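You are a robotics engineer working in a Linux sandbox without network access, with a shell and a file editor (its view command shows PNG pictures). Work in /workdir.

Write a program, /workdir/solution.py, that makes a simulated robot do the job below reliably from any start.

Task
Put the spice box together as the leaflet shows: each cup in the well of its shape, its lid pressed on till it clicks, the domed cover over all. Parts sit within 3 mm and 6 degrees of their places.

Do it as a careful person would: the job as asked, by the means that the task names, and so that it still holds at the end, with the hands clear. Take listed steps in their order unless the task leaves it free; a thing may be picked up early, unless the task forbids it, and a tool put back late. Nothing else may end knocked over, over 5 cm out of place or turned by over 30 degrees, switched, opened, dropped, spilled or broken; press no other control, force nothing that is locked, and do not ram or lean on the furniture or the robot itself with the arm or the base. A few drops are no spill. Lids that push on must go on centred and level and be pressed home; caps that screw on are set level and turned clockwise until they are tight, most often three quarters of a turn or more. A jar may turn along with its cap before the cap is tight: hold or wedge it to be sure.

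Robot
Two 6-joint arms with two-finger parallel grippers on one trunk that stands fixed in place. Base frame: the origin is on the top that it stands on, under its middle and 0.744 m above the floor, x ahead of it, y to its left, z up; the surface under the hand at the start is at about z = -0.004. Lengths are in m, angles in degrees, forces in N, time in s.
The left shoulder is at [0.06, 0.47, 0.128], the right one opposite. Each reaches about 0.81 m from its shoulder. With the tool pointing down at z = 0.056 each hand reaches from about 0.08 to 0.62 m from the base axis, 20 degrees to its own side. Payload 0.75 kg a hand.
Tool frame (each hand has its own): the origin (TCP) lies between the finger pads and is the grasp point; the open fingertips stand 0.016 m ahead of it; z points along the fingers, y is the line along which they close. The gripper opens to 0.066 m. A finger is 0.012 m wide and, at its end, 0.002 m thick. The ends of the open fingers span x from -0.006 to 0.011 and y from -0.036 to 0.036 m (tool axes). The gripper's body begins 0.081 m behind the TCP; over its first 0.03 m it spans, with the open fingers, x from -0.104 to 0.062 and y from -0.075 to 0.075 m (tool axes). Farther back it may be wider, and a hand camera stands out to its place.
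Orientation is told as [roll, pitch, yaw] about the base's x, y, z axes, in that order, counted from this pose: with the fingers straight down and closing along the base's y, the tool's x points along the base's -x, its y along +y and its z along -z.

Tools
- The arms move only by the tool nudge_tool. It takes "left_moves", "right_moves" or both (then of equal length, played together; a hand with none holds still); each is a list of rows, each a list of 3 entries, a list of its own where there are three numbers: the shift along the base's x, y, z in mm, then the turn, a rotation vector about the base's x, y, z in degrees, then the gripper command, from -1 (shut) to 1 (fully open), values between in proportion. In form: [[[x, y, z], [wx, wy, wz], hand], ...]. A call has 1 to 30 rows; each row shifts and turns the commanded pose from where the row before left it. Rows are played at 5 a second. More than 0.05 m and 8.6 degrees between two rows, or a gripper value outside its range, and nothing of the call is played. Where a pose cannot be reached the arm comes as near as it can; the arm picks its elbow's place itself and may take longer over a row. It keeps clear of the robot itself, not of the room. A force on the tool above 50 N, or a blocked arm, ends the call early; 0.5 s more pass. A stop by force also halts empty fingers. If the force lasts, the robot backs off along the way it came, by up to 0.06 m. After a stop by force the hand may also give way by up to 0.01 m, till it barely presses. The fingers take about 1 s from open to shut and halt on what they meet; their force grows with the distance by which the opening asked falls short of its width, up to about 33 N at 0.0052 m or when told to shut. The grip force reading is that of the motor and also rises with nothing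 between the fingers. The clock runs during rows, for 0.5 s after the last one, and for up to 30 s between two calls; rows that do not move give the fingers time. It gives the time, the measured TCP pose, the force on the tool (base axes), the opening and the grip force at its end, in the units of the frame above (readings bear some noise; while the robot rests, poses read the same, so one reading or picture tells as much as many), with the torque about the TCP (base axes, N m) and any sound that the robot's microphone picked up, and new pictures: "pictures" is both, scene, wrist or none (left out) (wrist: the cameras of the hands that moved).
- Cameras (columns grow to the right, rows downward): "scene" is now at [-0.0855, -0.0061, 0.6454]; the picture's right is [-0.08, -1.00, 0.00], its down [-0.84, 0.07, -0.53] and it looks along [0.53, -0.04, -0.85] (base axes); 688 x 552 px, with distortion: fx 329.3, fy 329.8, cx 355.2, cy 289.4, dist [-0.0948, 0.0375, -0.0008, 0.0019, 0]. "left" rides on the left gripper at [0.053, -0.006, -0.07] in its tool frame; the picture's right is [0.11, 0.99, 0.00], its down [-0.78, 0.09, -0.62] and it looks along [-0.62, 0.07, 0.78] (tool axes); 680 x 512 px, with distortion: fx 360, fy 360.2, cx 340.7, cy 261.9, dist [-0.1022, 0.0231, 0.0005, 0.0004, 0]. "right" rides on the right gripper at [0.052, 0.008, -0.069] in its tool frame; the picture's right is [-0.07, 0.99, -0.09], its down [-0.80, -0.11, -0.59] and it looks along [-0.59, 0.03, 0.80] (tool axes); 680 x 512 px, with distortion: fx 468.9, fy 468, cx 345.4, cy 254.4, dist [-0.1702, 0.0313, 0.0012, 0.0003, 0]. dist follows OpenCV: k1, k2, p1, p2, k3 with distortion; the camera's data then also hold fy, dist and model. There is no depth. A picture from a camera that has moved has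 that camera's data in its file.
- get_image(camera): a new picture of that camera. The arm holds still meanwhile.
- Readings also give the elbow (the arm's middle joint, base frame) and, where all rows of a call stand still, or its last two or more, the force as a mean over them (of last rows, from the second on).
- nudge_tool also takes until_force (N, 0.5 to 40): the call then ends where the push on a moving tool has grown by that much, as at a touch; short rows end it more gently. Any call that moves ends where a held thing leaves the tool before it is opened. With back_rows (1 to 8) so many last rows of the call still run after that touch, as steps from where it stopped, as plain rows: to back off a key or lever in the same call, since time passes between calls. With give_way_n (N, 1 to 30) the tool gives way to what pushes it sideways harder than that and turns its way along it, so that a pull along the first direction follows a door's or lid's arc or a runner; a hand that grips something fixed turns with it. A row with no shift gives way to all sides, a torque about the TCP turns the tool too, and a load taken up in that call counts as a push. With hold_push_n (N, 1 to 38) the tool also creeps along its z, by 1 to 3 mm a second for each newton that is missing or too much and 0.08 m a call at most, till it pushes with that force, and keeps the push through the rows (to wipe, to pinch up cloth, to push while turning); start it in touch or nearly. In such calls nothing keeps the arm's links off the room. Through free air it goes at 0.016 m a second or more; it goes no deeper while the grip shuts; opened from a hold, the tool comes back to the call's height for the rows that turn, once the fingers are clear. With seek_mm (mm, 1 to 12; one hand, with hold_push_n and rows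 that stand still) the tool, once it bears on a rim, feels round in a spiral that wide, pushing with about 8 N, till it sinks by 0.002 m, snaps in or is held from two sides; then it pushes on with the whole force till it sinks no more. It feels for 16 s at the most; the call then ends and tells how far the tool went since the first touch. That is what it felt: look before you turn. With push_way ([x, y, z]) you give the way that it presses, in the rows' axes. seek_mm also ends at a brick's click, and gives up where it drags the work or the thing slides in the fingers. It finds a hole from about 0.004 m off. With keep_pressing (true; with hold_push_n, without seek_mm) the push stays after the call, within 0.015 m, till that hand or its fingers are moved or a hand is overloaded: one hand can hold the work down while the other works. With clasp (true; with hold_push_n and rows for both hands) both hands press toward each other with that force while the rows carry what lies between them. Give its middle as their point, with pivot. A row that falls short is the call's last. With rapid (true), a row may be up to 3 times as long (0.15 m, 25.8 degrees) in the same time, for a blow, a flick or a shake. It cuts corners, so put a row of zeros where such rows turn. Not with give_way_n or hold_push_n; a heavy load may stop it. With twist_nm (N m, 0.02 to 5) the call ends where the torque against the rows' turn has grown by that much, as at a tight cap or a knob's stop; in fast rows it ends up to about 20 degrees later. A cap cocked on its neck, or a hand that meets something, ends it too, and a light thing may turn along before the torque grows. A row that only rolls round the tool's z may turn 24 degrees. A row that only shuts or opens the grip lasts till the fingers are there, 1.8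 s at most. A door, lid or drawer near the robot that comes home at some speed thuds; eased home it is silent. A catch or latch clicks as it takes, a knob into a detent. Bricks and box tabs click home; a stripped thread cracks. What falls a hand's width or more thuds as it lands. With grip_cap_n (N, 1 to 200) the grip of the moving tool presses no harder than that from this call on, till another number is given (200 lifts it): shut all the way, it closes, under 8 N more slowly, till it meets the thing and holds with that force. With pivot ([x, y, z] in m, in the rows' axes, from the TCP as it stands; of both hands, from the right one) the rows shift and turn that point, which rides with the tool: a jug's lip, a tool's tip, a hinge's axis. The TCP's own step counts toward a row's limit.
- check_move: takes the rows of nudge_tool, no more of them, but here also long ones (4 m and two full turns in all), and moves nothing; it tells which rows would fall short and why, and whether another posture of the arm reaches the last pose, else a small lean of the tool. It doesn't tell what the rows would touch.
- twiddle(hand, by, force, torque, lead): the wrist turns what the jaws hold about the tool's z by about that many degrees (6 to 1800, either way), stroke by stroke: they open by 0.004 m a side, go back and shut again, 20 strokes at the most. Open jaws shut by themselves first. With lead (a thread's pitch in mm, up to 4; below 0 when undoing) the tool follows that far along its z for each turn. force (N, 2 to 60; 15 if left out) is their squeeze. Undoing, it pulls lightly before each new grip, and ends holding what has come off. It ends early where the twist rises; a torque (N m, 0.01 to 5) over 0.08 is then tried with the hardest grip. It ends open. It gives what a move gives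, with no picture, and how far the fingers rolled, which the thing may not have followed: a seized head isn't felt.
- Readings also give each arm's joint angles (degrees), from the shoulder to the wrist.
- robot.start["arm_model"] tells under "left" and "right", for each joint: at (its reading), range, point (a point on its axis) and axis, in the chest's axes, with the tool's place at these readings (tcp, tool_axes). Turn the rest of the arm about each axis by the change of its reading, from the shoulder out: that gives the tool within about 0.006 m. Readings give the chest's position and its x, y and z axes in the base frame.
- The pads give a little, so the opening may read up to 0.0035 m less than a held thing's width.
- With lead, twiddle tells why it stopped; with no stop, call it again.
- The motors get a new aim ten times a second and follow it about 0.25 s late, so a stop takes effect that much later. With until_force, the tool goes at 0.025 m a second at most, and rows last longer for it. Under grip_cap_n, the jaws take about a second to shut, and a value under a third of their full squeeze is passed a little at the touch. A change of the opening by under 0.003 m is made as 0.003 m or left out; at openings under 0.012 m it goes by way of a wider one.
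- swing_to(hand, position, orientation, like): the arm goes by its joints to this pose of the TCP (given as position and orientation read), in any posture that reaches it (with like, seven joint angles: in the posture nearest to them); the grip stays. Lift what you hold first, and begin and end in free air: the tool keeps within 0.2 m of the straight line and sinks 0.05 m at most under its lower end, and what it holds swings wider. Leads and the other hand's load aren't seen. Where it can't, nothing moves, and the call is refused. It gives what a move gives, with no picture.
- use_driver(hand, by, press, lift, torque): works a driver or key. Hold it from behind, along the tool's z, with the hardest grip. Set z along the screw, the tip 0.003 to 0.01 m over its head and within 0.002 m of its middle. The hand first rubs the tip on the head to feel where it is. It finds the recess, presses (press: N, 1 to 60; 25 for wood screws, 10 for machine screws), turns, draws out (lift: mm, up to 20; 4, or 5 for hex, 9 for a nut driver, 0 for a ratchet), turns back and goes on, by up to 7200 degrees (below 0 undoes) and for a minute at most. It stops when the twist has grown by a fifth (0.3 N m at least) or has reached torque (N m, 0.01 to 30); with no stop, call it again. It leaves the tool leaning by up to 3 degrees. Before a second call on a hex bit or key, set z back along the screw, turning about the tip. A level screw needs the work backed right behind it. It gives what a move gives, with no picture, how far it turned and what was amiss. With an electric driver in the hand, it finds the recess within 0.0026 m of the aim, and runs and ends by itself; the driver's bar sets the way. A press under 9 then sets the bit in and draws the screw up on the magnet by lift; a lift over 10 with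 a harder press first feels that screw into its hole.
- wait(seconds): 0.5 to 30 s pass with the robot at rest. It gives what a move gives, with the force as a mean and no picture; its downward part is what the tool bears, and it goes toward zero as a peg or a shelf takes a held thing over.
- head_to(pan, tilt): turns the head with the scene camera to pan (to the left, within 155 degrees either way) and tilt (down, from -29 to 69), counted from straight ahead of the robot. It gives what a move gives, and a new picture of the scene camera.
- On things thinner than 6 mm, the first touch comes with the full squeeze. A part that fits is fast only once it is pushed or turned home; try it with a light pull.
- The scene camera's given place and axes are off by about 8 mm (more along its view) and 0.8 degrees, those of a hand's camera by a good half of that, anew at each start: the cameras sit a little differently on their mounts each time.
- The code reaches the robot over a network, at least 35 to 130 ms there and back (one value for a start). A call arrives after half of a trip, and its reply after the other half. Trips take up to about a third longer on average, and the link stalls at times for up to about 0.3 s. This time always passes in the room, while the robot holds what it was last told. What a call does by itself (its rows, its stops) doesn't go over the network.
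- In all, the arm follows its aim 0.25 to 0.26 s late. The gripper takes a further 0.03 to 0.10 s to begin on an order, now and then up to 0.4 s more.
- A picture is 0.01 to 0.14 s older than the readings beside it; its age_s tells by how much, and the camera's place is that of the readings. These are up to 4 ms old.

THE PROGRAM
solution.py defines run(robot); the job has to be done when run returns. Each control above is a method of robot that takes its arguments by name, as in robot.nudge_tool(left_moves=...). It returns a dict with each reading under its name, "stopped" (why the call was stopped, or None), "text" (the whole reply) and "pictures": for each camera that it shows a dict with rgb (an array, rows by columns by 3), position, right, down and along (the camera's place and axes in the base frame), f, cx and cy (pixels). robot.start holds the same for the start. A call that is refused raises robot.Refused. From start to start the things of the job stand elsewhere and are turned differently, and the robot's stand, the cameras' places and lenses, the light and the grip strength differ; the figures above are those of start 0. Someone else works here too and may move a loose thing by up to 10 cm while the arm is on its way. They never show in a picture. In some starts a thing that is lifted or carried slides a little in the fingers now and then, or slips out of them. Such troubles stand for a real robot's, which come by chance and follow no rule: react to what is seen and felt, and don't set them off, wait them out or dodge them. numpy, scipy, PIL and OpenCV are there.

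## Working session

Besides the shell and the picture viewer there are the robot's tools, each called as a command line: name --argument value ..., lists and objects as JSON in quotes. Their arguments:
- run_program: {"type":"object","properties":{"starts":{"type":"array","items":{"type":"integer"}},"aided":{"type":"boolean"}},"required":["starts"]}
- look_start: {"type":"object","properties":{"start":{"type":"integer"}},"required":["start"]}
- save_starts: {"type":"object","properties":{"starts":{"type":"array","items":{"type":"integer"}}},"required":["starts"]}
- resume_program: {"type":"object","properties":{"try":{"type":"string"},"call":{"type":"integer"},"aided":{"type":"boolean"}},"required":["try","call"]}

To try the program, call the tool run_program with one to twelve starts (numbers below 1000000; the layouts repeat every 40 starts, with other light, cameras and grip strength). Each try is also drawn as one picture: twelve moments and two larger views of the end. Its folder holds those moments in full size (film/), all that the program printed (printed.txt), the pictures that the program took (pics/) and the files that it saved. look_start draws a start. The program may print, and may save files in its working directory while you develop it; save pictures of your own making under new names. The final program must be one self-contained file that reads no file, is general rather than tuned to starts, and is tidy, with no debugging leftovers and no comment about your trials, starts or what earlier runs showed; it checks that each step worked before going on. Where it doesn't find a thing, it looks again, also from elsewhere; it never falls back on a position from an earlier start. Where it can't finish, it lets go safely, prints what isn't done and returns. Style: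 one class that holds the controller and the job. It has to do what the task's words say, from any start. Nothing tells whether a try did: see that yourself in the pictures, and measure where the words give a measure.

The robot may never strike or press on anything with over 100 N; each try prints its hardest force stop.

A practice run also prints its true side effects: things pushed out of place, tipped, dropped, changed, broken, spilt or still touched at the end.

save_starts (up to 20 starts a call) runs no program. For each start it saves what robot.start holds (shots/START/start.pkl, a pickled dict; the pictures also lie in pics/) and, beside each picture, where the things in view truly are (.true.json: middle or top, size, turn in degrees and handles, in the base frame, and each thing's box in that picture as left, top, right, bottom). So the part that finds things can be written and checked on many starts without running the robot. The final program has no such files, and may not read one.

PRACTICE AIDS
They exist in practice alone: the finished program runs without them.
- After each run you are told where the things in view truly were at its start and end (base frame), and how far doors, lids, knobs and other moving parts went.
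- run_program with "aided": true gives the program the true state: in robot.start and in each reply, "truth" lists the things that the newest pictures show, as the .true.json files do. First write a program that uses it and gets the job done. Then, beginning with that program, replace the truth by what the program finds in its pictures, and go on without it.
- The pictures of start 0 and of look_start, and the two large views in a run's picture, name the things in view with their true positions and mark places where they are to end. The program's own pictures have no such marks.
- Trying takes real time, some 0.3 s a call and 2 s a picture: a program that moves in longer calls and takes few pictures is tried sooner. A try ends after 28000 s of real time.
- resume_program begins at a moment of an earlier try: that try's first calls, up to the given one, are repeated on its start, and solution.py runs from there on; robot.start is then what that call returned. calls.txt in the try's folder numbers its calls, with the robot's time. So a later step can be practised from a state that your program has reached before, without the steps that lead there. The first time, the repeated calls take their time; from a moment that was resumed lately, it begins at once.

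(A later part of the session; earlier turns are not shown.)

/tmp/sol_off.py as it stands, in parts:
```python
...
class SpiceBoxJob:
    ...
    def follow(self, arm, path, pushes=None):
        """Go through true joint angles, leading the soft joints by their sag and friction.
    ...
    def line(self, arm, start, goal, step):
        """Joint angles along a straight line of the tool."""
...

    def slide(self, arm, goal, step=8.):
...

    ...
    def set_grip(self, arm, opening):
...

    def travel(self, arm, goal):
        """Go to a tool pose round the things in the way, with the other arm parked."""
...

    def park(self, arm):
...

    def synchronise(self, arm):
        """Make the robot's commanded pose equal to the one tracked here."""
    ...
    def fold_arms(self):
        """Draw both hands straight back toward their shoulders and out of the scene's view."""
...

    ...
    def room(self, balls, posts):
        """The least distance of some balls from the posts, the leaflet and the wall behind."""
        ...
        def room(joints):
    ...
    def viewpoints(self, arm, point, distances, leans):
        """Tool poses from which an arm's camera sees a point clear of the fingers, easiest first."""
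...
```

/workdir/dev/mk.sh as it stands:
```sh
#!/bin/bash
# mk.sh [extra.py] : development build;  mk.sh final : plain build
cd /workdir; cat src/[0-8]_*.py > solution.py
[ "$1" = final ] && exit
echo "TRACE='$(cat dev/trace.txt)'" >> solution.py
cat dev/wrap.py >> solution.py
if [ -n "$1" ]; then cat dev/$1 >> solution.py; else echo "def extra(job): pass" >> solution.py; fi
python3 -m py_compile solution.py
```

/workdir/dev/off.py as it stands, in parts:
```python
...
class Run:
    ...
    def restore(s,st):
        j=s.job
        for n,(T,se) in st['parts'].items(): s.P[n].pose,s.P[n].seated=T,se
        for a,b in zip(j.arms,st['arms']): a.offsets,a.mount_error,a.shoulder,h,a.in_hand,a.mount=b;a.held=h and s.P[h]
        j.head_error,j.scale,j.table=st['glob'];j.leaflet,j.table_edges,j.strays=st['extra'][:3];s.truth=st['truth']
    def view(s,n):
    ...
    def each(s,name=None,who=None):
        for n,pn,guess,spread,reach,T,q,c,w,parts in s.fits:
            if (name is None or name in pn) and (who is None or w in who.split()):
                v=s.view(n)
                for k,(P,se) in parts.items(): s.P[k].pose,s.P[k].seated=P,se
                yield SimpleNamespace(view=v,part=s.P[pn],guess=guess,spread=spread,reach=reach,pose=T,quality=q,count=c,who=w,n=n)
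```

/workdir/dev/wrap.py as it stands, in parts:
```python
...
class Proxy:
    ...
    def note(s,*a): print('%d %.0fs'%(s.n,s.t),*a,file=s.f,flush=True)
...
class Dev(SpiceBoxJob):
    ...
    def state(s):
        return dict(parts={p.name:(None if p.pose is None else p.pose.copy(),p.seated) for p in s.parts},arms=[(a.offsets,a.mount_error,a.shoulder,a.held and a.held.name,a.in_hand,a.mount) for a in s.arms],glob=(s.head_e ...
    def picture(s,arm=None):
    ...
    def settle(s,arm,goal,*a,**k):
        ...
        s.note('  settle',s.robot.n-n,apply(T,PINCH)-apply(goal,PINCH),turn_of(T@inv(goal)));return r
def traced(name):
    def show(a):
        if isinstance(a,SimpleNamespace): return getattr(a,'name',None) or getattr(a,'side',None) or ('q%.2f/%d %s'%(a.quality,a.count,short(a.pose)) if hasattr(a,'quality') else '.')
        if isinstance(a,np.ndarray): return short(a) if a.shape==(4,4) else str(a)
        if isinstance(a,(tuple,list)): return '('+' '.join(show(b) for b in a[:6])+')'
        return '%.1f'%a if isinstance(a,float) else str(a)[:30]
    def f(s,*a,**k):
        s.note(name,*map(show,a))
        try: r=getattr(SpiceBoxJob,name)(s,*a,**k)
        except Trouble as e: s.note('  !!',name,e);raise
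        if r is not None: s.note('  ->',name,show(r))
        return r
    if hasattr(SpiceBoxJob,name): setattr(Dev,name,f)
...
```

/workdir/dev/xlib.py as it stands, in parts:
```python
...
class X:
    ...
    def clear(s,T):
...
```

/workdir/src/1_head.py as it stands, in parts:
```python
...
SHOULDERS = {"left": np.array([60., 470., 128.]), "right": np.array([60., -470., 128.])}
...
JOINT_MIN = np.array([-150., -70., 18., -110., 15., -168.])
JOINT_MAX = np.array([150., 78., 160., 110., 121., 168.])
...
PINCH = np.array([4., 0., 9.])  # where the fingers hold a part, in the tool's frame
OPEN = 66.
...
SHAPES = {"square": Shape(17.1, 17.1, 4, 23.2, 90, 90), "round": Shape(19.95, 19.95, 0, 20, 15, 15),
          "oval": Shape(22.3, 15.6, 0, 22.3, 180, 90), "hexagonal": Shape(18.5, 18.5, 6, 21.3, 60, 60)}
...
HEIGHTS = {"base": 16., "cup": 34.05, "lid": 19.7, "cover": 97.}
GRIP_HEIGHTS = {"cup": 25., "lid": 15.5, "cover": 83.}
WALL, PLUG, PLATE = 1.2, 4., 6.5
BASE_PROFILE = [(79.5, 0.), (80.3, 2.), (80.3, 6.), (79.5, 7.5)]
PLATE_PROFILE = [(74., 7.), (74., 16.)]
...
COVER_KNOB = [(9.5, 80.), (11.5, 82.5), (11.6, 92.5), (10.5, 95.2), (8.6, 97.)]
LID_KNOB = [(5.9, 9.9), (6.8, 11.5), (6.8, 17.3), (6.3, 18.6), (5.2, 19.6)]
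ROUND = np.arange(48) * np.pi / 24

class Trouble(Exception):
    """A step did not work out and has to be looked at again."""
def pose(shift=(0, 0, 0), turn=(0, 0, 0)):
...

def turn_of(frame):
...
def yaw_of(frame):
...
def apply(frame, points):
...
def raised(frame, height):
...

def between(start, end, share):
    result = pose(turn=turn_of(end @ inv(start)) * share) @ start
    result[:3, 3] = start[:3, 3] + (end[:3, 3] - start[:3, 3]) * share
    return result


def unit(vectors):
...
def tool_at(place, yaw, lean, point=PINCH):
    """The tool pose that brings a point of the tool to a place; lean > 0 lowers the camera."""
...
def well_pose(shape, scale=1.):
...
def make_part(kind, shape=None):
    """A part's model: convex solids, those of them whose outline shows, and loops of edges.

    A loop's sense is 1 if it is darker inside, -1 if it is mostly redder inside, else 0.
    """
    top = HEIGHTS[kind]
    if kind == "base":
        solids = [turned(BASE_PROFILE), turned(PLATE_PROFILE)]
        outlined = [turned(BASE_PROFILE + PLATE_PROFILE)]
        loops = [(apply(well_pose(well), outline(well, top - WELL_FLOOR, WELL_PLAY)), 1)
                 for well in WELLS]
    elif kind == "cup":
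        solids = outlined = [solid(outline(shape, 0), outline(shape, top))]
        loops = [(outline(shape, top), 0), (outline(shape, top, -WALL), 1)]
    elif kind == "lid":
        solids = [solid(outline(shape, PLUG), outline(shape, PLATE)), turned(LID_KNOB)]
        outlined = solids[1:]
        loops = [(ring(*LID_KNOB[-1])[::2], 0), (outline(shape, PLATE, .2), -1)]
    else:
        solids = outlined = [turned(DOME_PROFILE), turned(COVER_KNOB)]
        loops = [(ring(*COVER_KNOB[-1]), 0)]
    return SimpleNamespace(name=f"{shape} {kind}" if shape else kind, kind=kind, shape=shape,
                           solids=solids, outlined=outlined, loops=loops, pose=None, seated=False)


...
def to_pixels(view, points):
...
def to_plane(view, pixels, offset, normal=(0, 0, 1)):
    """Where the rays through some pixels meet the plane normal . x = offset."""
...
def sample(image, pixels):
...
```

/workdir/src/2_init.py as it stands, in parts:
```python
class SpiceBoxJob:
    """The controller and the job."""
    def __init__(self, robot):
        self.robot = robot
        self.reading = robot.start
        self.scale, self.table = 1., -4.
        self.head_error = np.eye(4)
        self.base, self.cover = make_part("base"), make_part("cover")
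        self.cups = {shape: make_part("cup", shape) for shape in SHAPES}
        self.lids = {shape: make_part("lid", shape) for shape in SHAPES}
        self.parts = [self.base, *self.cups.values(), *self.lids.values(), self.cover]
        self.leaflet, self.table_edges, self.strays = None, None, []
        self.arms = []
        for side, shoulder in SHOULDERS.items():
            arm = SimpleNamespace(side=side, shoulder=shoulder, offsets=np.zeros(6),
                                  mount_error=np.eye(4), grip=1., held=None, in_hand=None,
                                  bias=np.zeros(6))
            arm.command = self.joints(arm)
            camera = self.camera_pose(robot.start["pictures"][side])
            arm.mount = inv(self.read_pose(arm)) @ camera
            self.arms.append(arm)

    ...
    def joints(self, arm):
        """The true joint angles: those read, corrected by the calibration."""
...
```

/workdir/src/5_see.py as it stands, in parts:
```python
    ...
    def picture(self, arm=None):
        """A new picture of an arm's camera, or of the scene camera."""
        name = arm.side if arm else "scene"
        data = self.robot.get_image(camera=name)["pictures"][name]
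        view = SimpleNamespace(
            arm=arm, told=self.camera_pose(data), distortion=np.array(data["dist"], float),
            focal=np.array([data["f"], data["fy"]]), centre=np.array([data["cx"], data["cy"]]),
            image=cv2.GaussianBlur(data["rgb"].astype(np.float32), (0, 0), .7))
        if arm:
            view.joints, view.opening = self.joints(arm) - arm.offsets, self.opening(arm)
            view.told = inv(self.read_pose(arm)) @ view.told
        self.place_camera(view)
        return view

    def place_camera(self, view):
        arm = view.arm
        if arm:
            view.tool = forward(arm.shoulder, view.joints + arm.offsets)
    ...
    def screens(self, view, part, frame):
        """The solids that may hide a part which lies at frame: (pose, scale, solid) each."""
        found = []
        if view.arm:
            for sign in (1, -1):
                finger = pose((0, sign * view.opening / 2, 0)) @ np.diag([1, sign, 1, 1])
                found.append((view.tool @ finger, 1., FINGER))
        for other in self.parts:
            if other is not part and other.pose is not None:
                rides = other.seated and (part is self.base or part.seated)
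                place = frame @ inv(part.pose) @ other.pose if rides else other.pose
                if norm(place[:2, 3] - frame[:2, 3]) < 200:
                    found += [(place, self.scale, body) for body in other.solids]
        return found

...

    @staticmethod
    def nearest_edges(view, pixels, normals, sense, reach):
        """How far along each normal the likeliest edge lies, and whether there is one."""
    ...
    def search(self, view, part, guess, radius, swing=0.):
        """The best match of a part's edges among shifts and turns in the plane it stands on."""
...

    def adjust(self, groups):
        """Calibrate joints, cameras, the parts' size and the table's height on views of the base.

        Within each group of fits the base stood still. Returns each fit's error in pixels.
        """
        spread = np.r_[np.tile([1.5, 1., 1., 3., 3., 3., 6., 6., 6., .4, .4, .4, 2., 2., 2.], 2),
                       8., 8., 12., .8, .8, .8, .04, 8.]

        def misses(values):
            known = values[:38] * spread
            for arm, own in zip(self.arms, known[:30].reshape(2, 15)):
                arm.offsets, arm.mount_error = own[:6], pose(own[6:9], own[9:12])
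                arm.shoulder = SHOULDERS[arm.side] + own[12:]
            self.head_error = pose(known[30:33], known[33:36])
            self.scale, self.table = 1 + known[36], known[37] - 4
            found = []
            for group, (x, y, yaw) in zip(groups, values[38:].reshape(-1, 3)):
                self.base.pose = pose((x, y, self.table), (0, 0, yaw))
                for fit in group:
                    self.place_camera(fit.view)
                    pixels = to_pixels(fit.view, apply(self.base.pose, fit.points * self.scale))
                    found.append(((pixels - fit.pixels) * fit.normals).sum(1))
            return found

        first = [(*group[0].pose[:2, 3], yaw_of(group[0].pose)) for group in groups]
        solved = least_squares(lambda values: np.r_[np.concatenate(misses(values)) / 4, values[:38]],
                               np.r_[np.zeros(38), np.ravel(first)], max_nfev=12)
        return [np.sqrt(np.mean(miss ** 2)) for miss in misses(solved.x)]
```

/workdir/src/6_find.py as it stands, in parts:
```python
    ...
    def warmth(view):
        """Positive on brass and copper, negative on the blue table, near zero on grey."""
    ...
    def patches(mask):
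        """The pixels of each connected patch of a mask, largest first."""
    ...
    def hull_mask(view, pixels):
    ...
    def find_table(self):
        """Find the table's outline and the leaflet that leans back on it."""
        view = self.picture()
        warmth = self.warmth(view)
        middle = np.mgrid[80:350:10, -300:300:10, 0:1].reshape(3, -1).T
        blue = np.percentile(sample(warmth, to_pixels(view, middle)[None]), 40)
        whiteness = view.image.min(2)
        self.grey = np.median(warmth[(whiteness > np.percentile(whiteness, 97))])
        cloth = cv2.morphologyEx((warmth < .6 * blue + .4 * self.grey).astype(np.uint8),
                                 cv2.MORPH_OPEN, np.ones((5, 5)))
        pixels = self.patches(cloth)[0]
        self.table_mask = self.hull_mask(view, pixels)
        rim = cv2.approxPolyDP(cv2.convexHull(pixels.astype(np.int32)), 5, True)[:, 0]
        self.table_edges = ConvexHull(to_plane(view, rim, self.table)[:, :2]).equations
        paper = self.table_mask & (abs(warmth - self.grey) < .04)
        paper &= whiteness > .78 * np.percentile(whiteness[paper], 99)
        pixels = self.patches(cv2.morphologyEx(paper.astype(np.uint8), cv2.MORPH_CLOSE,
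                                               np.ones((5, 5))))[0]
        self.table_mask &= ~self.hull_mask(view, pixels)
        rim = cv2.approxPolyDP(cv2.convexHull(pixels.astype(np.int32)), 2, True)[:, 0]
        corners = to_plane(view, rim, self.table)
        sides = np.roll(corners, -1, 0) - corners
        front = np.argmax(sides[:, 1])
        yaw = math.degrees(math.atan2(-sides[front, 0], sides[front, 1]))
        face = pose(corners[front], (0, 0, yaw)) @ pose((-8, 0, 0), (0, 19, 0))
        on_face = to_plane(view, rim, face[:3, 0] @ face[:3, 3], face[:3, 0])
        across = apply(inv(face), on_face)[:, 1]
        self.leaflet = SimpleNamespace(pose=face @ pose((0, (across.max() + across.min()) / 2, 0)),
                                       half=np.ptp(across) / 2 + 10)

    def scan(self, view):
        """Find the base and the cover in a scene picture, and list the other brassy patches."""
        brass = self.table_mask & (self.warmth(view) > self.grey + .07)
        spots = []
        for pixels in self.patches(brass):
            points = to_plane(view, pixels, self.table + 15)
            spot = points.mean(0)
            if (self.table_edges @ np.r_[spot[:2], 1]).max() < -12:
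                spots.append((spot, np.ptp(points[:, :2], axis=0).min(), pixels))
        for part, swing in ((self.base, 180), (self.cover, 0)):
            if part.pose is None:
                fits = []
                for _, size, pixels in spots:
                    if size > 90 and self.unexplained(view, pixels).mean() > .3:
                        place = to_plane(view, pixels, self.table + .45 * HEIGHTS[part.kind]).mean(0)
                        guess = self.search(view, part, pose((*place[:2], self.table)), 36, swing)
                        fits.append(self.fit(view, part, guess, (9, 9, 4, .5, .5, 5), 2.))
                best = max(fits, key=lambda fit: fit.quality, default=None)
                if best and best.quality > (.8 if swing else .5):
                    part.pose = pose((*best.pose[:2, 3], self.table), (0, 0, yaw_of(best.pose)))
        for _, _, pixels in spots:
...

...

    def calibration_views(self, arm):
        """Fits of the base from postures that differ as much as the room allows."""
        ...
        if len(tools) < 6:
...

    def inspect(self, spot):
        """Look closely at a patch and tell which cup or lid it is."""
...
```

```bash
cd /workdir/src && python3 - <<'E'
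s=open('1_head.py').read()
a=s.index('BASE_PROFILE =');b=s.index('LID_KNOB =')
s=s[:a]+'''BASE_PROFILE = [(77.8, 0.), (79.5, 1.5), (79.5, 6.9), (78.5, 8.8)]
PLATE_PROFILE = [(74.5, 8.8), (74.5, 16.)]
DOME_PROFILE = [(78., .5), (77.9, 43.8), (73.7, 51.2), (69.6, 55.6), (64., 59.6), (50., 63.5),
                (25., 68.5)]
COVER_KNOB = [(9.3, 79.6), (11.3, 82.1), (11.4, 92.1), (10.3, 94.8), (8.4, 96.6)]
'''+s[b:]
s=s.replace('''GRIP_HEIGHTS = {"cup": 25., "lid": 15.5, "cover": 83.}
''','')
s=s.replace('''ROUND = np''','''
# How high a part is gripped, how far over its seat it is brought, and how deep it goes in.
Handling = namedtuple("Handling", "grip hover entry")
HANDLING = {"cup": Handling(25., 46., 12.), "lid": Handling(15.5, 40., 4.),
            "cover": Handling(84., 62., 7.2)}
LEANS = np.array([0., -12., 12., -24., 24.])
TURNS = np.arange(0, 360, 15)
ROUND = np''')
s=s.replace('''def between(''','''def spin(angle):
    return pose(turn=(0, 0, angle))


def upright(frame):
    return pose(frame[:3, 3], (0, 0, yaw_of(frame)))


def between(''')
s=s.replace('''    return SimpleNamespace(name=f"{shape} {kind}" if shape else kind, kind=kind, shape=shape,
                           solids=solids, outlined=outlined, loops=loops, pose=None, seated=False)''','''    return SimpleNamespace(name=f"{shape} {kind}" if shape else kind, kind=kind, shape=shape,
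                           repeat=360 if kind == "base" else SHAPES[shape or "round"].repeat,
                           solids=solids, outlined=outlined, loops=loops, pose=None, seated=False)''')
open('1_head.py','w').write(s)

s=open('5_see.py').read()
a=s.index('    def adjust(')
s=s[:a]+'''    def adjust(self, fits):
        """Calibrate joints, cameras, the parts' size and the table's height on fits of the base.

        Returns each fit's remaining error in pixels.
        """
        spread = np.r_[np.tile([1.5, 1., 1., 3., 3., 3., 6., 6., 6., .4, .4, .4, 2., 2., 2.], 2),
                       8., 8., 12., .8, .8, .8, .04, 8.]

        def misses(values):
            known = values[:38] * spread
            for arm, own in zip(self.arms, known[:30].reshape(2, 15)):
                arm.offsets, arm.mount_error = own[:6], pose(own[6:9], own[9:12])
                arm.shoulder = SHOULDERS[arm.side] + own[12:]
            self.head_error = pose(known[30:33], known[33:36])
            self.scale, self.table = 1 + known[36], known[37] - 4
            self.base.pose = pose((*values[38:40], self.table), (0, 0, values[40]))
            found = []
            for fit in fits:
                self.place_camera(fit.view)
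                pixels = to_pixels(fit.view, apply(self.base.pose, fit.points * self.scale))
                found.append(((pixels - fit.pixels) * fit.normals).sum(1))
            return found

        first = np.r_[np.zeros(38), fits[0].pose[:2, 3], yaw_of(fits[0].pose)]
        solved = least_squares(lambda values: np.r_[np.concatenate(misses(values)) / 4, values[:38]],
                               first, max_nfev=12)
        return [np.sqrt(np.mean(miss ** 2)) for miss in misses(solved.x)]

'''
s=s.replace('''        self.place_camera(view)
        return view
''','''        self.place_camera(view)
        for holder in self.arms:
            if holder.held:
                holder.held.pose = self.tool(holder) @ holder.in_hand
        return view
''')
s=s.replace('''                rides = other.seated and (part is self.base or part.seated)
                place = frame @ inv(part.pose) @ other.pose if rides else other.pose
''','''                place = frame @ other.on_base if other.seated and part is self.base else other.pose
''')
open('5_see.py','w').write(s)

s=open('6_find.py').read()
a=s.index('    def calibration_views(');b=s.index('    def inspect(')
cal=s[a:b]
s=s[:s.index('    def scan(')]
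s=s.replace('''        self.table_mask = self.hull_mask(view, pixels)
''','''        on_table = self.hull_mask(view, pixels)
''').replace("paper = self.table_mask &","paper = on_table &").replace('''        self.table_mask &= ~self.hull_mask(view, pixels)
''','')
s+='''    def brass_patches(self, view):
        """The pixels of each brass or copper patch on the table that is no known part."""
        known = np.zeros(view.image.shape[:2], np.uint8)
        for part in self.parts:
            if part.pose is not None and not (part.seated and self.base.pose is None):
                points = apply(part.pose, np.vstack([body.points for body in part.solids]) * self.scale)
                if apply(inv(view.pose), points)[:, 2].min() > 30:
                    known |= self.hull_mask(view, to_pixels(view, points))
        brass = (self.warmth(view) > self.grey + .07) & (cv2.dilate(known, np.ones((9, 9))) == 0)
        pixels = np.argwhere(brass)[:, ::-1]
        if len(pixels):
            points = to_plane(view, pixels, self.table + 15)
            face = self.leaflet.pose
            crossing = apply(inv(face), to_plane(view, pixels, face[:3, 0] @ face[:3, 3], face[:3, 0]))
            printed = (apply(inv(face), points)[:, 0] > 0) & (abs(crossing[:, 1]) < self.leaflet.half)
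            brass[brass] = ~printed & self.on_table(points, 12)
        return self.patches(brass)

    def on_table(self, points, margin):
        return (points[:, :2] @ self.table_edges[:, :2].T + self.table_edges[:, 2]).max(1) < -margin

    def watch(self, view):
        """Forget the place of each standing part where a scene picture shows bare table."""
        bare = (self.warmth(view) < self.blue).astype(np.float32)
        for part in self.parts:
            if part.pose is not None and not part.seated and not self.holder(part):
                points = part.solids[0].points
                inner = (points + points.mean(0)) / 2 if part.shape else points * (.8, .8, 1)
                pixels = to_pixels(view, apply(part.pose, inner * self.scale))
                if sample(bare, pixels[None]).mean() > (.7 if part.shape else .2):
                    part.pose = None

    def scan(self):
        """Find the base and the cover in the scene, and list the other patches as strays."""
        view = self.picture()
        self.watch(view)
        for part, swing in ((self.base, 180), (self.cover, 0)):
            if part.pose is None:
                fits = []
                for pixels in self.brass_patches(view):
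                    points = to_plane(view, pixels, self.table + .45 * HEIGHTS[part.kind])[:, :2]
                    if np.ptp(points, axis=0).min() > 90:
                        guess = self.search(view, part, pose((*points.mean(0), self.table)), 36, swing)
                        fits.append(self.fit(view, part, guess, (9, 9, 4, .5, .5, 5), 2.))
                best = max(fits, key=lambda fit: fit.quality, default=None)
                if best and best.quality > (.7 if swing else .5):
                    self.set_pose(part, pose((*best.pose[:2, 3], self.table), (0, 0, yaw_of(best.pose))))
                    self.base_is_rough |= part is self.base
        self.strays = [to_plane(view, pixels, self.table + 15).mean(0)
                       for pixels in self.brass_patches(view)]
        return view

    def set_pose(self, part, frame):
        """Note where a part stands; what is seated goes along with the base."""
        part.pose = upright(frame)
        for other in self.parts:
            if other.seated and part is self.base:
                other.pose = part.pose @ other.on_base

'''+cal+'''    def calibrate(self):
        """Learn how arms and cameras differ from their readings, with the base as the gauge."""
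        for _ in range(4):
            self.base.pose = self.cover.pose = None
            view = self.scan()
            if self.base.pose is None:
                continue
            fits = [self.fit(view, self.base, self.base.pose, (9, 9, 9, 1, 1, 5), 2.)]
            for arm in self.arms:
                fits += self.calibration_views(arm)
                self.park(arm)
            again = self.fit(self.picture(), self.base, fits[0].pose, (9, 9, 1, .2, .2, 5), 2.)
            if again.quality > .7 and norm((again.pose - fits[0].pose)[:2, 3]) < 2 and len(fits) > 12:
                errors = self.adjust(fits)
                self.adjust([fit for fit, error in zip(fits, errors) if error < 3 * np.median(errors)])
                self.cover.pose, self.base_is_rough = None, False
                return
        raise Trouble("the base cannot be measured")

    def look_at(self, point, distances, choice=0):
        """A picture of a point by the free hand that gets there most easily."""
        options = [(effort, arm, tool) for arm in self.arms if not arm.held
                   for effort, tool in self.viewpoints(arm, point, distances, (-10, 5, -25, 20))]
        if not options:
            return None
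        options.sort(key=lambda option: option[0])
        _, arm, tool = options[min(choice, len(options) - 1)]
        self.travel(arm, tool)
        return self.picture(arm)

    def identify(self, view, spot):
        """Tell which of the missing cups and lids stands near a spot."""
        fits = []
        for part in self.parts:
            if part.shape and part.pose is None:
                guess = self.search(view, part, pose((*spot[:2], self.table)), 24,
                                    part.repeat / 2 if part.repeat > 15 else 0)
                fits.append(self.fit(view, part, guess, (4, 4, 1.5, .5, .5, 6), 4.))
        best = max(fits, key=lambda fit: fit.quality * (fit.count > 70), default=None)
        if best and best.quality > .75 and best.count > 70:
            self.set_pose(best.part, best.pose)

    def find_missing(self):
        """Look for all parts whose place is not known, again and from elsewhere if need be."""
        def missing():
            return any(part.pose is None for part in self.parts)

        for attempt in range(4):
            if not missing():
                break
            for arm in self.arms:
                self.park(arm)
            self.scan()
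            for spot in sorted(self.strays, key=lambda spot: spot[1]):
                view = missing() and self.look_at(spot, (165, 220), 5 * attempt)
                if view:
                    self.identify(view, spot)
        if not missing():
            self.strays = []
        if self.base_is_rough and self.base.pose is not None:
            view = self.look_at(self.base.pose[:3, 3], (200, 250))
            self.track(view, self.base, 24)
            self.base_is_rough = False

    def track(self, view, part, radius):
        """Measure a standing part anew, which must be within a radius of where it was."""
        guess = self.search(view, part, part.pose, radius) if radius > 3 else part.pose
        fit = self.fit(view, part, guess, (radius / 3, radius / 3, .7, .2, .2, 3 if part.repeat > 15 else .1))
        if fit.quality < .6 or fit.count < 30:
            part.pose = None
            raise Trouble(f"the {part.name} is not where it was")
        self.set_pose(part, fit.pose)

    def track_held(self, view):
        """Measure how a part sits in the fingers, also after it has slid."""
        arm, part = view.arm, view.arm.held
        spread = (2, 2, 2, 4, 4, 5 if part.repeat > 15 else .1)
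        best = self.fit(view, part, part.pose, spread, 8.)
        if best.quality < .8:
            pinch = view.tool @ pose(PINCH)
            for aside, down, tilt in itertools.product((0, -4, 4), (0, 4, 8), (0, -15, 15)):
                guess = pinch @ pose((aside, 0, down), (0, tilt, 0)) @ inv(pinch) @ part.pose
                best = max(best, self.fit(view, part, guess, 2 * np.array(spread), 14.),
                           key=lambda fit: fit.quality)
        if best.quality < .55:
            raise Trouble(f"the {part.name} does not show in the fingers")
        part.pose, arm.in_hand = best.pose, inv(view.tool) @ best.pose

'''
open('6_find.py','w').write(s)

s=open('2_init.py').read()
s=s.replace('''        self.leaflet, self.table_edges, self.strays = None, None, []
''','''        self.leaflet = self.table_edges = self.grey = self.blue = None
        self.strays, self.base_is_rough = [], False
''')
s=s.replace('''    @staticmethod
    def camera_pose''','''    def holder(self, part):
        return next((arm for arm in self.arms if arm.held is part), None)

    @staticmethod
    def camera_pose''')
open('2_init.py','w').write(s)
s=open('6_find.py').read()
s=s.replace('''        cloth = cv2.morphologyEx((warmth < .6 * blue + .4 * self.grey).astype(np.uint8),
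                                 cv2.MORPH_OPEN, np.ones((5, 5)))''','''        self.blue = .6 * blue + .4 * self.grey
        cloth = cv2.morphologyEx((warmth < self.blue).astype(np.uint8), cv2.MORPH_OPEN, np.ones((5, 5)))''')
open('6_find.py','w').write(s)
s=open('1_head.py').read()
s=s.replace("loops=loops, pose=None, seated=False)","loops=loops, pose=None, seated=False,\n                           on_base=None)")
open('1_head.py','w').write(s)
E
git -C /workdir status >/dev/null 2>&1 || echo nogit
cat > 7_choose.py <<'E'
    # ---- Choosing how to carry a part

    def seat_of(self, part):
        if part.kind == "cup":
            return self.base.pose @ well_pose(part.shape, self.scale)
        if part.kind == "lid":
            return raised(self.cups[part.shape].pose, (HEIGHTS["cup"] - PLUG) * self.scale)
        return raised(self.base.pose, BASE_PROFILE[-1][1] * self.scale)

    def width_of(self, part, grasp):
        """How wide a part is between the fingers; a grasp is a tool pose in the part's frame."""
        return np.ptp(part.solids[-1].points[:, :2] @ unit(grasp[:2, 1])) * self.scale

    def efforts(self, arm, part, frame, grasps):
        """The effort of each grasp on a part at frame, for each of the TURNS about the part."""
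        posts = self.posts(skip=[part])
        opening = self.width_of(part, grasps[0]) + GAPE
        table = np.empty((len(grasps), len(TURNS)))
        for row, column in np.ndindex(table.shape):
            tool = frame @ spin(TURNS[column]) @ grasps[row]
            effort = self.effort(arm, raised(tool, HANDLING[part.kind].hover), posts, posts, opening)
            if effort < math.inf:
                effort = max(effort, self.effort(arm, tool, posts, posts, opening))
            table[row, column] = effort
        return table

    def free_spots(self, part):
        """Places to set a part down: those near to both shoulders, and some near to the part."""
        radius = np.ptp(part.solids[0].points[:, 0]) / 2 + 22
        grid = np.mgrid[90:520:25, -400:401:25].reshape(2, -1).T
        posts = self.posts(skip=[part])
        spots = [spot for spot in grid[self.on_table(grid, radius + 20)]
                 if self.room(np.array([[*spot, self.table, radius]]), posts) > 0]
        shared = sorted(spots, key=lambda spot: max(norm(spot - arm.shoulder[:2]) for arm in self.arms))
        near = sorted(spots, key=lambda spot: norm(spot - part.pose[:2, 3]))
        return [pose((*spot, self.table)) for spot in shared[:8] + shared[8:32:4] + near[:9:3]]

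    def plan(self, part):
        """The easiest arm, grasp and goal for a part: its seat, or a spot to take it anew from."""
        def combined(first, second):
            """Efforts of taking and putting, for each turn of the part in between."""
            return first + np.array([np.roll(second, -k, 1) for k in range(len(TURNS))])

        def ways(frame, afterwards, final):
            for arm, own, taking in starts:
                total = combined(taking, self.efforts(arm, part, frame, own)) + afterwards[:, None, None]
                turn, row, column = np.unravel_index(total.argmin(), total.shape)
                yield SimpleNamespace(effort=total.min(), arm=arm, grasp=spin(TURNS[column]) @ own[row],
                                      goal=frame @ spin(TURNS[turn]), final=final)

        grasps = [tool_at((0, 0, HANDLING[part.kind].grip * self.scale), 0, lean) for lean in LEANS]
        step = SHAPES[part.shape].grip_step if part.kind == "cup" else 15
        widths = np.array([self.width_of(part, spin(turn)) for turn in TURNS])
        style = (LEANS[:, None] / 12) ** 2 + np.where(TURNS % step, math.inf, (widths - min(widths)) / 5)
        holder, seat = self.holder(part), self.seat_of(part)
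        if holder:
            starts = [(holder, [inv(holder.in_hand)], np.where(TURNS, math.inf, 0)[None])]
        else:
            starts = [(arm, grasps, style + self.efforts(arm, part, part.pose, grasps))
                      for arm in self.arms]
        fitting = np.where(TURNS % part.repeat, math.inf, 0)
        options = list(ways(seat, fitting, True))
        if min(way.effort for way in options) > RELAY_EFFORT:
            endings = [(combined(style, self.efforts(arm, part, seat, grasps))
                        + fitting[:, None, None]).min(0) for arm in self.arms]
            for spot in self.free_spots(part):
                rest = np.min([combined(ending, self.efforts(arm, part, spot, grasps))
                               for arm, ending in zip(self.arms, endings)], (0, 2, 3))
                options += ways(spot, rest + RELAY_EFFORT, False)
        best = min(options, key=lambda way: way.effort)
        if best.effort == math.inf:
            raise Trouble(f"the {part.name} cannot be brought to its place")
        return best

E
sed -i 's/^TURNS = np.arange(0, 360, 15)/TURNS = np.arange(0, 360, 15)\nGAPE = 14.  # how much wider than a part the fingers open\nRELAY_EFFORT = 4./' 1_head.py
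rm 7_job.py
cat > 8_job.py <<'E'
    # ---- Handling a part

    def take(self, arm, part, grasp):
        hover = HANDLING[part.kind].hover
        width = self.width_of(part, grasp)
        self.travel(arm, raised(part.pose @ grasp, hover) @ pose((10, 0, 0)))
        self.set_grip(arm, width + GAPE)
        self.track(self.picture(arm), part, 12)
        self.settle(arm, raised(part.pose @ grasp, 25), 2., 4.)
        self.track(self.picture(arm), part, 6)
        self.settle(arm, part.pose @ grasp, 1., 1.2)
        self.set_grip(arm, 0)
        if not -5 < self.opening(arm) - width < 3:
            part.pose = None
            raise Trouble(f"the fingers missed the {part.name}")
        arm.held, arm.in_hand = part, inv(self.tool(arm)) @ part.pose
        self.track_held(self.picture(arm))
        self.slide(arm, raised(self.tool(arm), 25))

    def bring_over(self, arm, goal, height, sideways, upward):
        self.settle(arm, raised(goal, height) @ inv(arm.in_hand), sideways, upward)

    def lower(self, arm, goal, push):
        """Lower the held part to a goal and press. Returns how high it stays, and the sounds."""
        path = self.line(arm, self.tool(arm), goal @ inv(arm.in_hand), 2.)
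        heard = self.follow(arm, path + path[-1:] * 4, [0] * len(path) + list(np.linspace(0, push, 5)[1:]))
        return (self.tool(arm) @ arm.in_hand)[2, 3] - goal[2, 3], heard

    def let_go(self, arm):
        part = arm.held
        self.follow(arm, [self.joints(arm)])
        self.set_grip(arm, self.opening(arm) + GAPE)
        arm.held = None
        self.slide(arm, raised(self.tool(arm), 25), 5.)
        self.slide(arm, raised(self.tool(arm), HANDLING[part.kind].hover - 25) @ pose((10, 0, 0)))

    def set_down(self, arm, goal):
        part = arm.held
        self.travel(arm, raised(goal, 30) @ inv(arm.in_hand))
        self.track_held(self.picture(arm))
        self.bring_over(arm, goal, 6, 3., 3.)
        self.lower(arm, goal, 2.)
        part.pose = goal
        self.let_go(arm)
        self.track(self.picture(arm), part, 12)

    def put_in(self, arm, goal):
        part = arm.held
        _, hover, entry = HANDLING[part.kind]
        entry *= self.scale
        on_base = inv(self.base.pose) @ goal
        self.travel(arm, raised(goal, hover) @ inv(arm.in_hand))
        for height in (hover - 4, hover - 8) if part is self.cover else (entry + 10, entry + 6):
            view = self.picture(arm)
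            self.track_held(view)
            if part is not self.cover:
                self.track(view, self.base, 3)
            goal = self.base.pose @ on_base
            self.bring_over(arm, goal, height, 1.2, 3.)
        for radius, angle in [(0, 0)] * 2 + [(1.2, k * 2.4) for k in range(5)] + [(2.2, k * 2.4) for k in range(7)]:
            aim = pose((radius * math.cos(angle), radius * math.sin(angle), 0)) @ goal
            self.bring_over(arm, aim, entry + 3, .5, 1.5)
            height, heard = self.lower(arm, raised(aim, max(0, entry - 6)), 2.)
            if part.kind == "lid":
                for push in (8, 16, 24, 32, 38):
                    if "click" in heard:
                        break
                    height, heard = self.lower(arm, aim, push)
                if "click" in heard:
                    break
            elif height < 3.5:
                here = (self.tool(arm) @ arm.in_hand)[:2, 3]
                aim[:2, 3] = here
                height, heard = self.lower(arm, aim, 4.)
                if height < 2.5:
                    break
            self.bring_over(arm, aim, entry + 5, 3., 3.)
            self.track_held(self.picture(arm))
        else:
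            raise Trouble(f"the {part.name} does not go in")
        part.pose = goal
        self.let_go(arm)
        self.check_seated(arm, part, on_base)

    def check_seated(self, arm, part, on_base):
        self.set_grip(arm, OPEN)
        view = self.picture(arm)
        if part is not self.cover:
            self.track(view, self.base, 6)
        fit = self.fit(view, part, self.base.pose @ on_base, (2, 2, 2, 3, 3, 4 if part.repeat > 15 else .1))
        off = inv(self.base.pose @ on_base) @ fit.pose
        self.note('  seated', part.name, fit.quality, off[:3, 3], turn_of(off))
        if fit.quality < .6 or norm(off[:3, 3]) > 3 or norm(turn_of(off)) > 6:
            raise Trouble(f"the {part.name} does not sit in its place")
        part.seated, part.on_base = True, on_base @ pose((*off[:2, 3], 0), (0, 0, yaw_of(off)))
        self.set_pose(self.base, self.base.pose)

    def recover(self):
        """After trouble: give up what is not held fast, and lift the hands clear."""
        for arm in self.arms:
            part = arm.held
            if part and self.opening(arm) < 6:
                part.pose = arm.held = None
            if not arm.held and arm.grip < 0:
                self.set_grip(arm, self.opening(arm) + GAPE)
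            tool = self.tool(arm)
            rise = self.table + (170 if arm.held is self.cover else 125) - tool[2, 3]
            if rise > 0:
                path = self.line(arm, tool, raised(tool, rise), 12.)
                self.follow(arm, np.clip(path, JOINT_MIN, JOINT_MAX))
            self.synchronise(arm)

    # ---- The job

    def advance(self, part):
        """Bring a part one step on: to its seat, or to where it can be taken anew."""
        self.watch(self.picture())
        self.find_missing()
        for needed in (self.base, part):
            if needed.pose is None:
                raise Trouble(f"the {needed.name} is not to be found")
        way = self.plan(part)
        if not way.arm.held:
            self.take(way.arm, part, way.grasp)
        (self.put_in if way.final else self.set_down)(way.arm, way.goal)

    def run(self):
        self.fold_arms()
        self.robot.head_to(pan=0, tilt=60)
        self.find_table()
        self.calibrate()
        self.find_table()
        for part in self.parts[1:]:
            for _ in range(5):
                try:
                    self.advance(part)
                except Trouble as trouble:
                    print(trouble)
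                    self.recover()
                if part.seated:
                    break
            else:
                break
        for arm in self.arms:
            self.park(arm)
        print("not done:", [part.name for part in self.parts[1:] if not part.seated])


def run(robot):
    SpiceBoxJob(robot).run()
E
cd ../dev && python3 - <<'E'
s=open('wrap.py').read()
s=s.replace("def traced(name):",'''    def lower(s,arm,goal,push,*a):
        r=super().lower(arm,goal,push,*a);D=s.tool(arm)@arm.in_hand
        s.note('  lower',push,D[:3,3]-goal[:3,3],turn_of(D@inv(goal)),'F',np.array(s.reading[arm.side+'_contact_force']));return r
    def track(s,view,part,radius):
        old=part.pose
        try: super().track(view,part,radius)
        finally: f=s.fits[-1];s.note('  track',part.name,'q%.2f/%d'%f[6:8],f[5][:3,3]-old[:3,3],turn_of(f[5]@inv(old)),'z%.1f'%(f[5][2,3]-s.table))
    def track_held(s,view):
        old=view.arm.held.pose;n=len(s.fits)
        try: super().track_held(view)
        finally:
            f=max(s.fits[n:],key=lambda f:f[6]);p=view.arm.held;s.note('  held',len(s.fits)-n,'q%.2f/%d'%f[6:8],f[5][:3,3]-old[:3,3],turn_of(f[5]@inv(old)),'pinch',apply(view.arm.in_hand,np.array([0,0,HANDLING[p.kind].grip*s.scale])),'w%.1f'%s.opening(view.arm))
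    def plan(s,part):
        t=time.time();w=super().plan(part);s.note('PLAN',part.name,w.arm.side,'e%.1f'%w.effort,'lean%.0f'%np.degrees(np.arcsin(-w.grasp[2,0])),'final' if w.final else 'RELAY',part.pose[:2,3],w.goal[:2,3],'%.1fs'%(time.time()-t));return w
    def adjust(s,fits):
        e=super().adjust(fits);s.note('adjust',np.array(e),'scale %.3f table %.1f'%(s.scale,s.table));return e
def traced(name):''')
open('wrap.py','w').write(s)
open('trace.txt','w').write('take put_in set_down recover let_go')
s=open('off.py').read()
s=s.replace("s.P[n].pose,s.P[n].seated=T,se","s.P[n].pose,s.P[n].seated=T,se is not None and se is not False;s.P[n].on_base=se").replace("s.P[k].pose,s.P[k].seated=P,se","s.P[k].pose,s.P[k].seated=P,se is not None and se is not False;s.P[k].on_base=se").replace("j.leaflet,j.table_edges,j.strays=st['extra'][:3]","j.leaflet,j.table_edges,j.strays,j.grey,j.blue=(*st['extra'],0,0)[:5]")
open('off.py','w').write(s)
s=open('wrap.py').read()
s=s.replace("p.pose.copy(),p.seated)","p.pose.copy(),p.on_base if p.seated else None)").replace("list(s.strays)))","list(s.strays),s.grey,s.blue))")
open('wrap.py','w').write(s)
E
./mk.sh
```

```text
nogit
```

run_program --starts '[1]' --aided true

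```text
start 1: the program ran to its end; ended at 860 s after 669 calls; force stops 0; side effects: sb cup square is still touched; picture: runs/009_start1/film.png
truly, at the start (base frame, m): spice box base middle [0.331, -0.061, 0.002], turned -82.0 degrees; round spice cup middle [0.442, -0.034, 0.011], turned 119.0 degrees; square spice cup middle [0.195, 0.066, 0.011], turned -110.0 degrees; hexagonal spice cup middle [0.474, 0.017, 0.011], turned 148.0 degrees; oval spice cup middle [0.385, 0.142, 0.011], turned 175.0 degrees; domed cover middle [0.334, -0.351, 0.042], turned 45.0 degrees; round copper lid middle [0.134, -0.328, 0.004], turned 97.0 degrees; square copper lid middle [0.357, 0.293, 0.004], turned -139.0 degrees; hexagonal copper lid middle [0.282, -0.193, 0.004], turned 69.0 degrees; oval copper lid middle [0.161, -0.228, 0.004], turned -7.0 degrees; leaflet middle [0.603, -0.193, 0.127], turned -103.0 degrees
truly, at the end (base frame, m): spice box base middle [0.327, -0.068, 0.002], turned -84.0 degrees; round spice cup middle [0.442, -0.034, 0.011], turned 119.0 degrees; square spice cup middle [0.225, -0.471, 0.159], turned 180.0 degrees; hexagonal spice cup middle [0.474, 0.017, 0.011], turned 148.0 degrees; oval spice cup middle [0.385, 0.142, 0.011], turned 175.0 degrees; domed cover middle [0.334, -0.351, 0.042], turned 45.0 degrees; round copper lid middle [0.134, -0.328, 0.004], turned 97.0 degrees; square copper lid middle [0.357, 0.293, 0.004], turned -139.0 degrees; hexagonal copper lid middle [0.282, -0.193, 0.004], turned 69.0 degrees; oval copper lid middle [0.161, -0.228, 0.004], turned -7.0 degrees
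stopped in row 5 (right hand): the held thing left the tool; the commanded pose is now the measured one
the square cup does not go in
the square cup does not go in
the square cup does not go in
the square cup does not go in
not done: ['square cup', 'round cup', 'oval cup', 'hexagonal cup', 'square lid', 'round lid', 'oval lid', 'hexagonal lid', 'cover']
```

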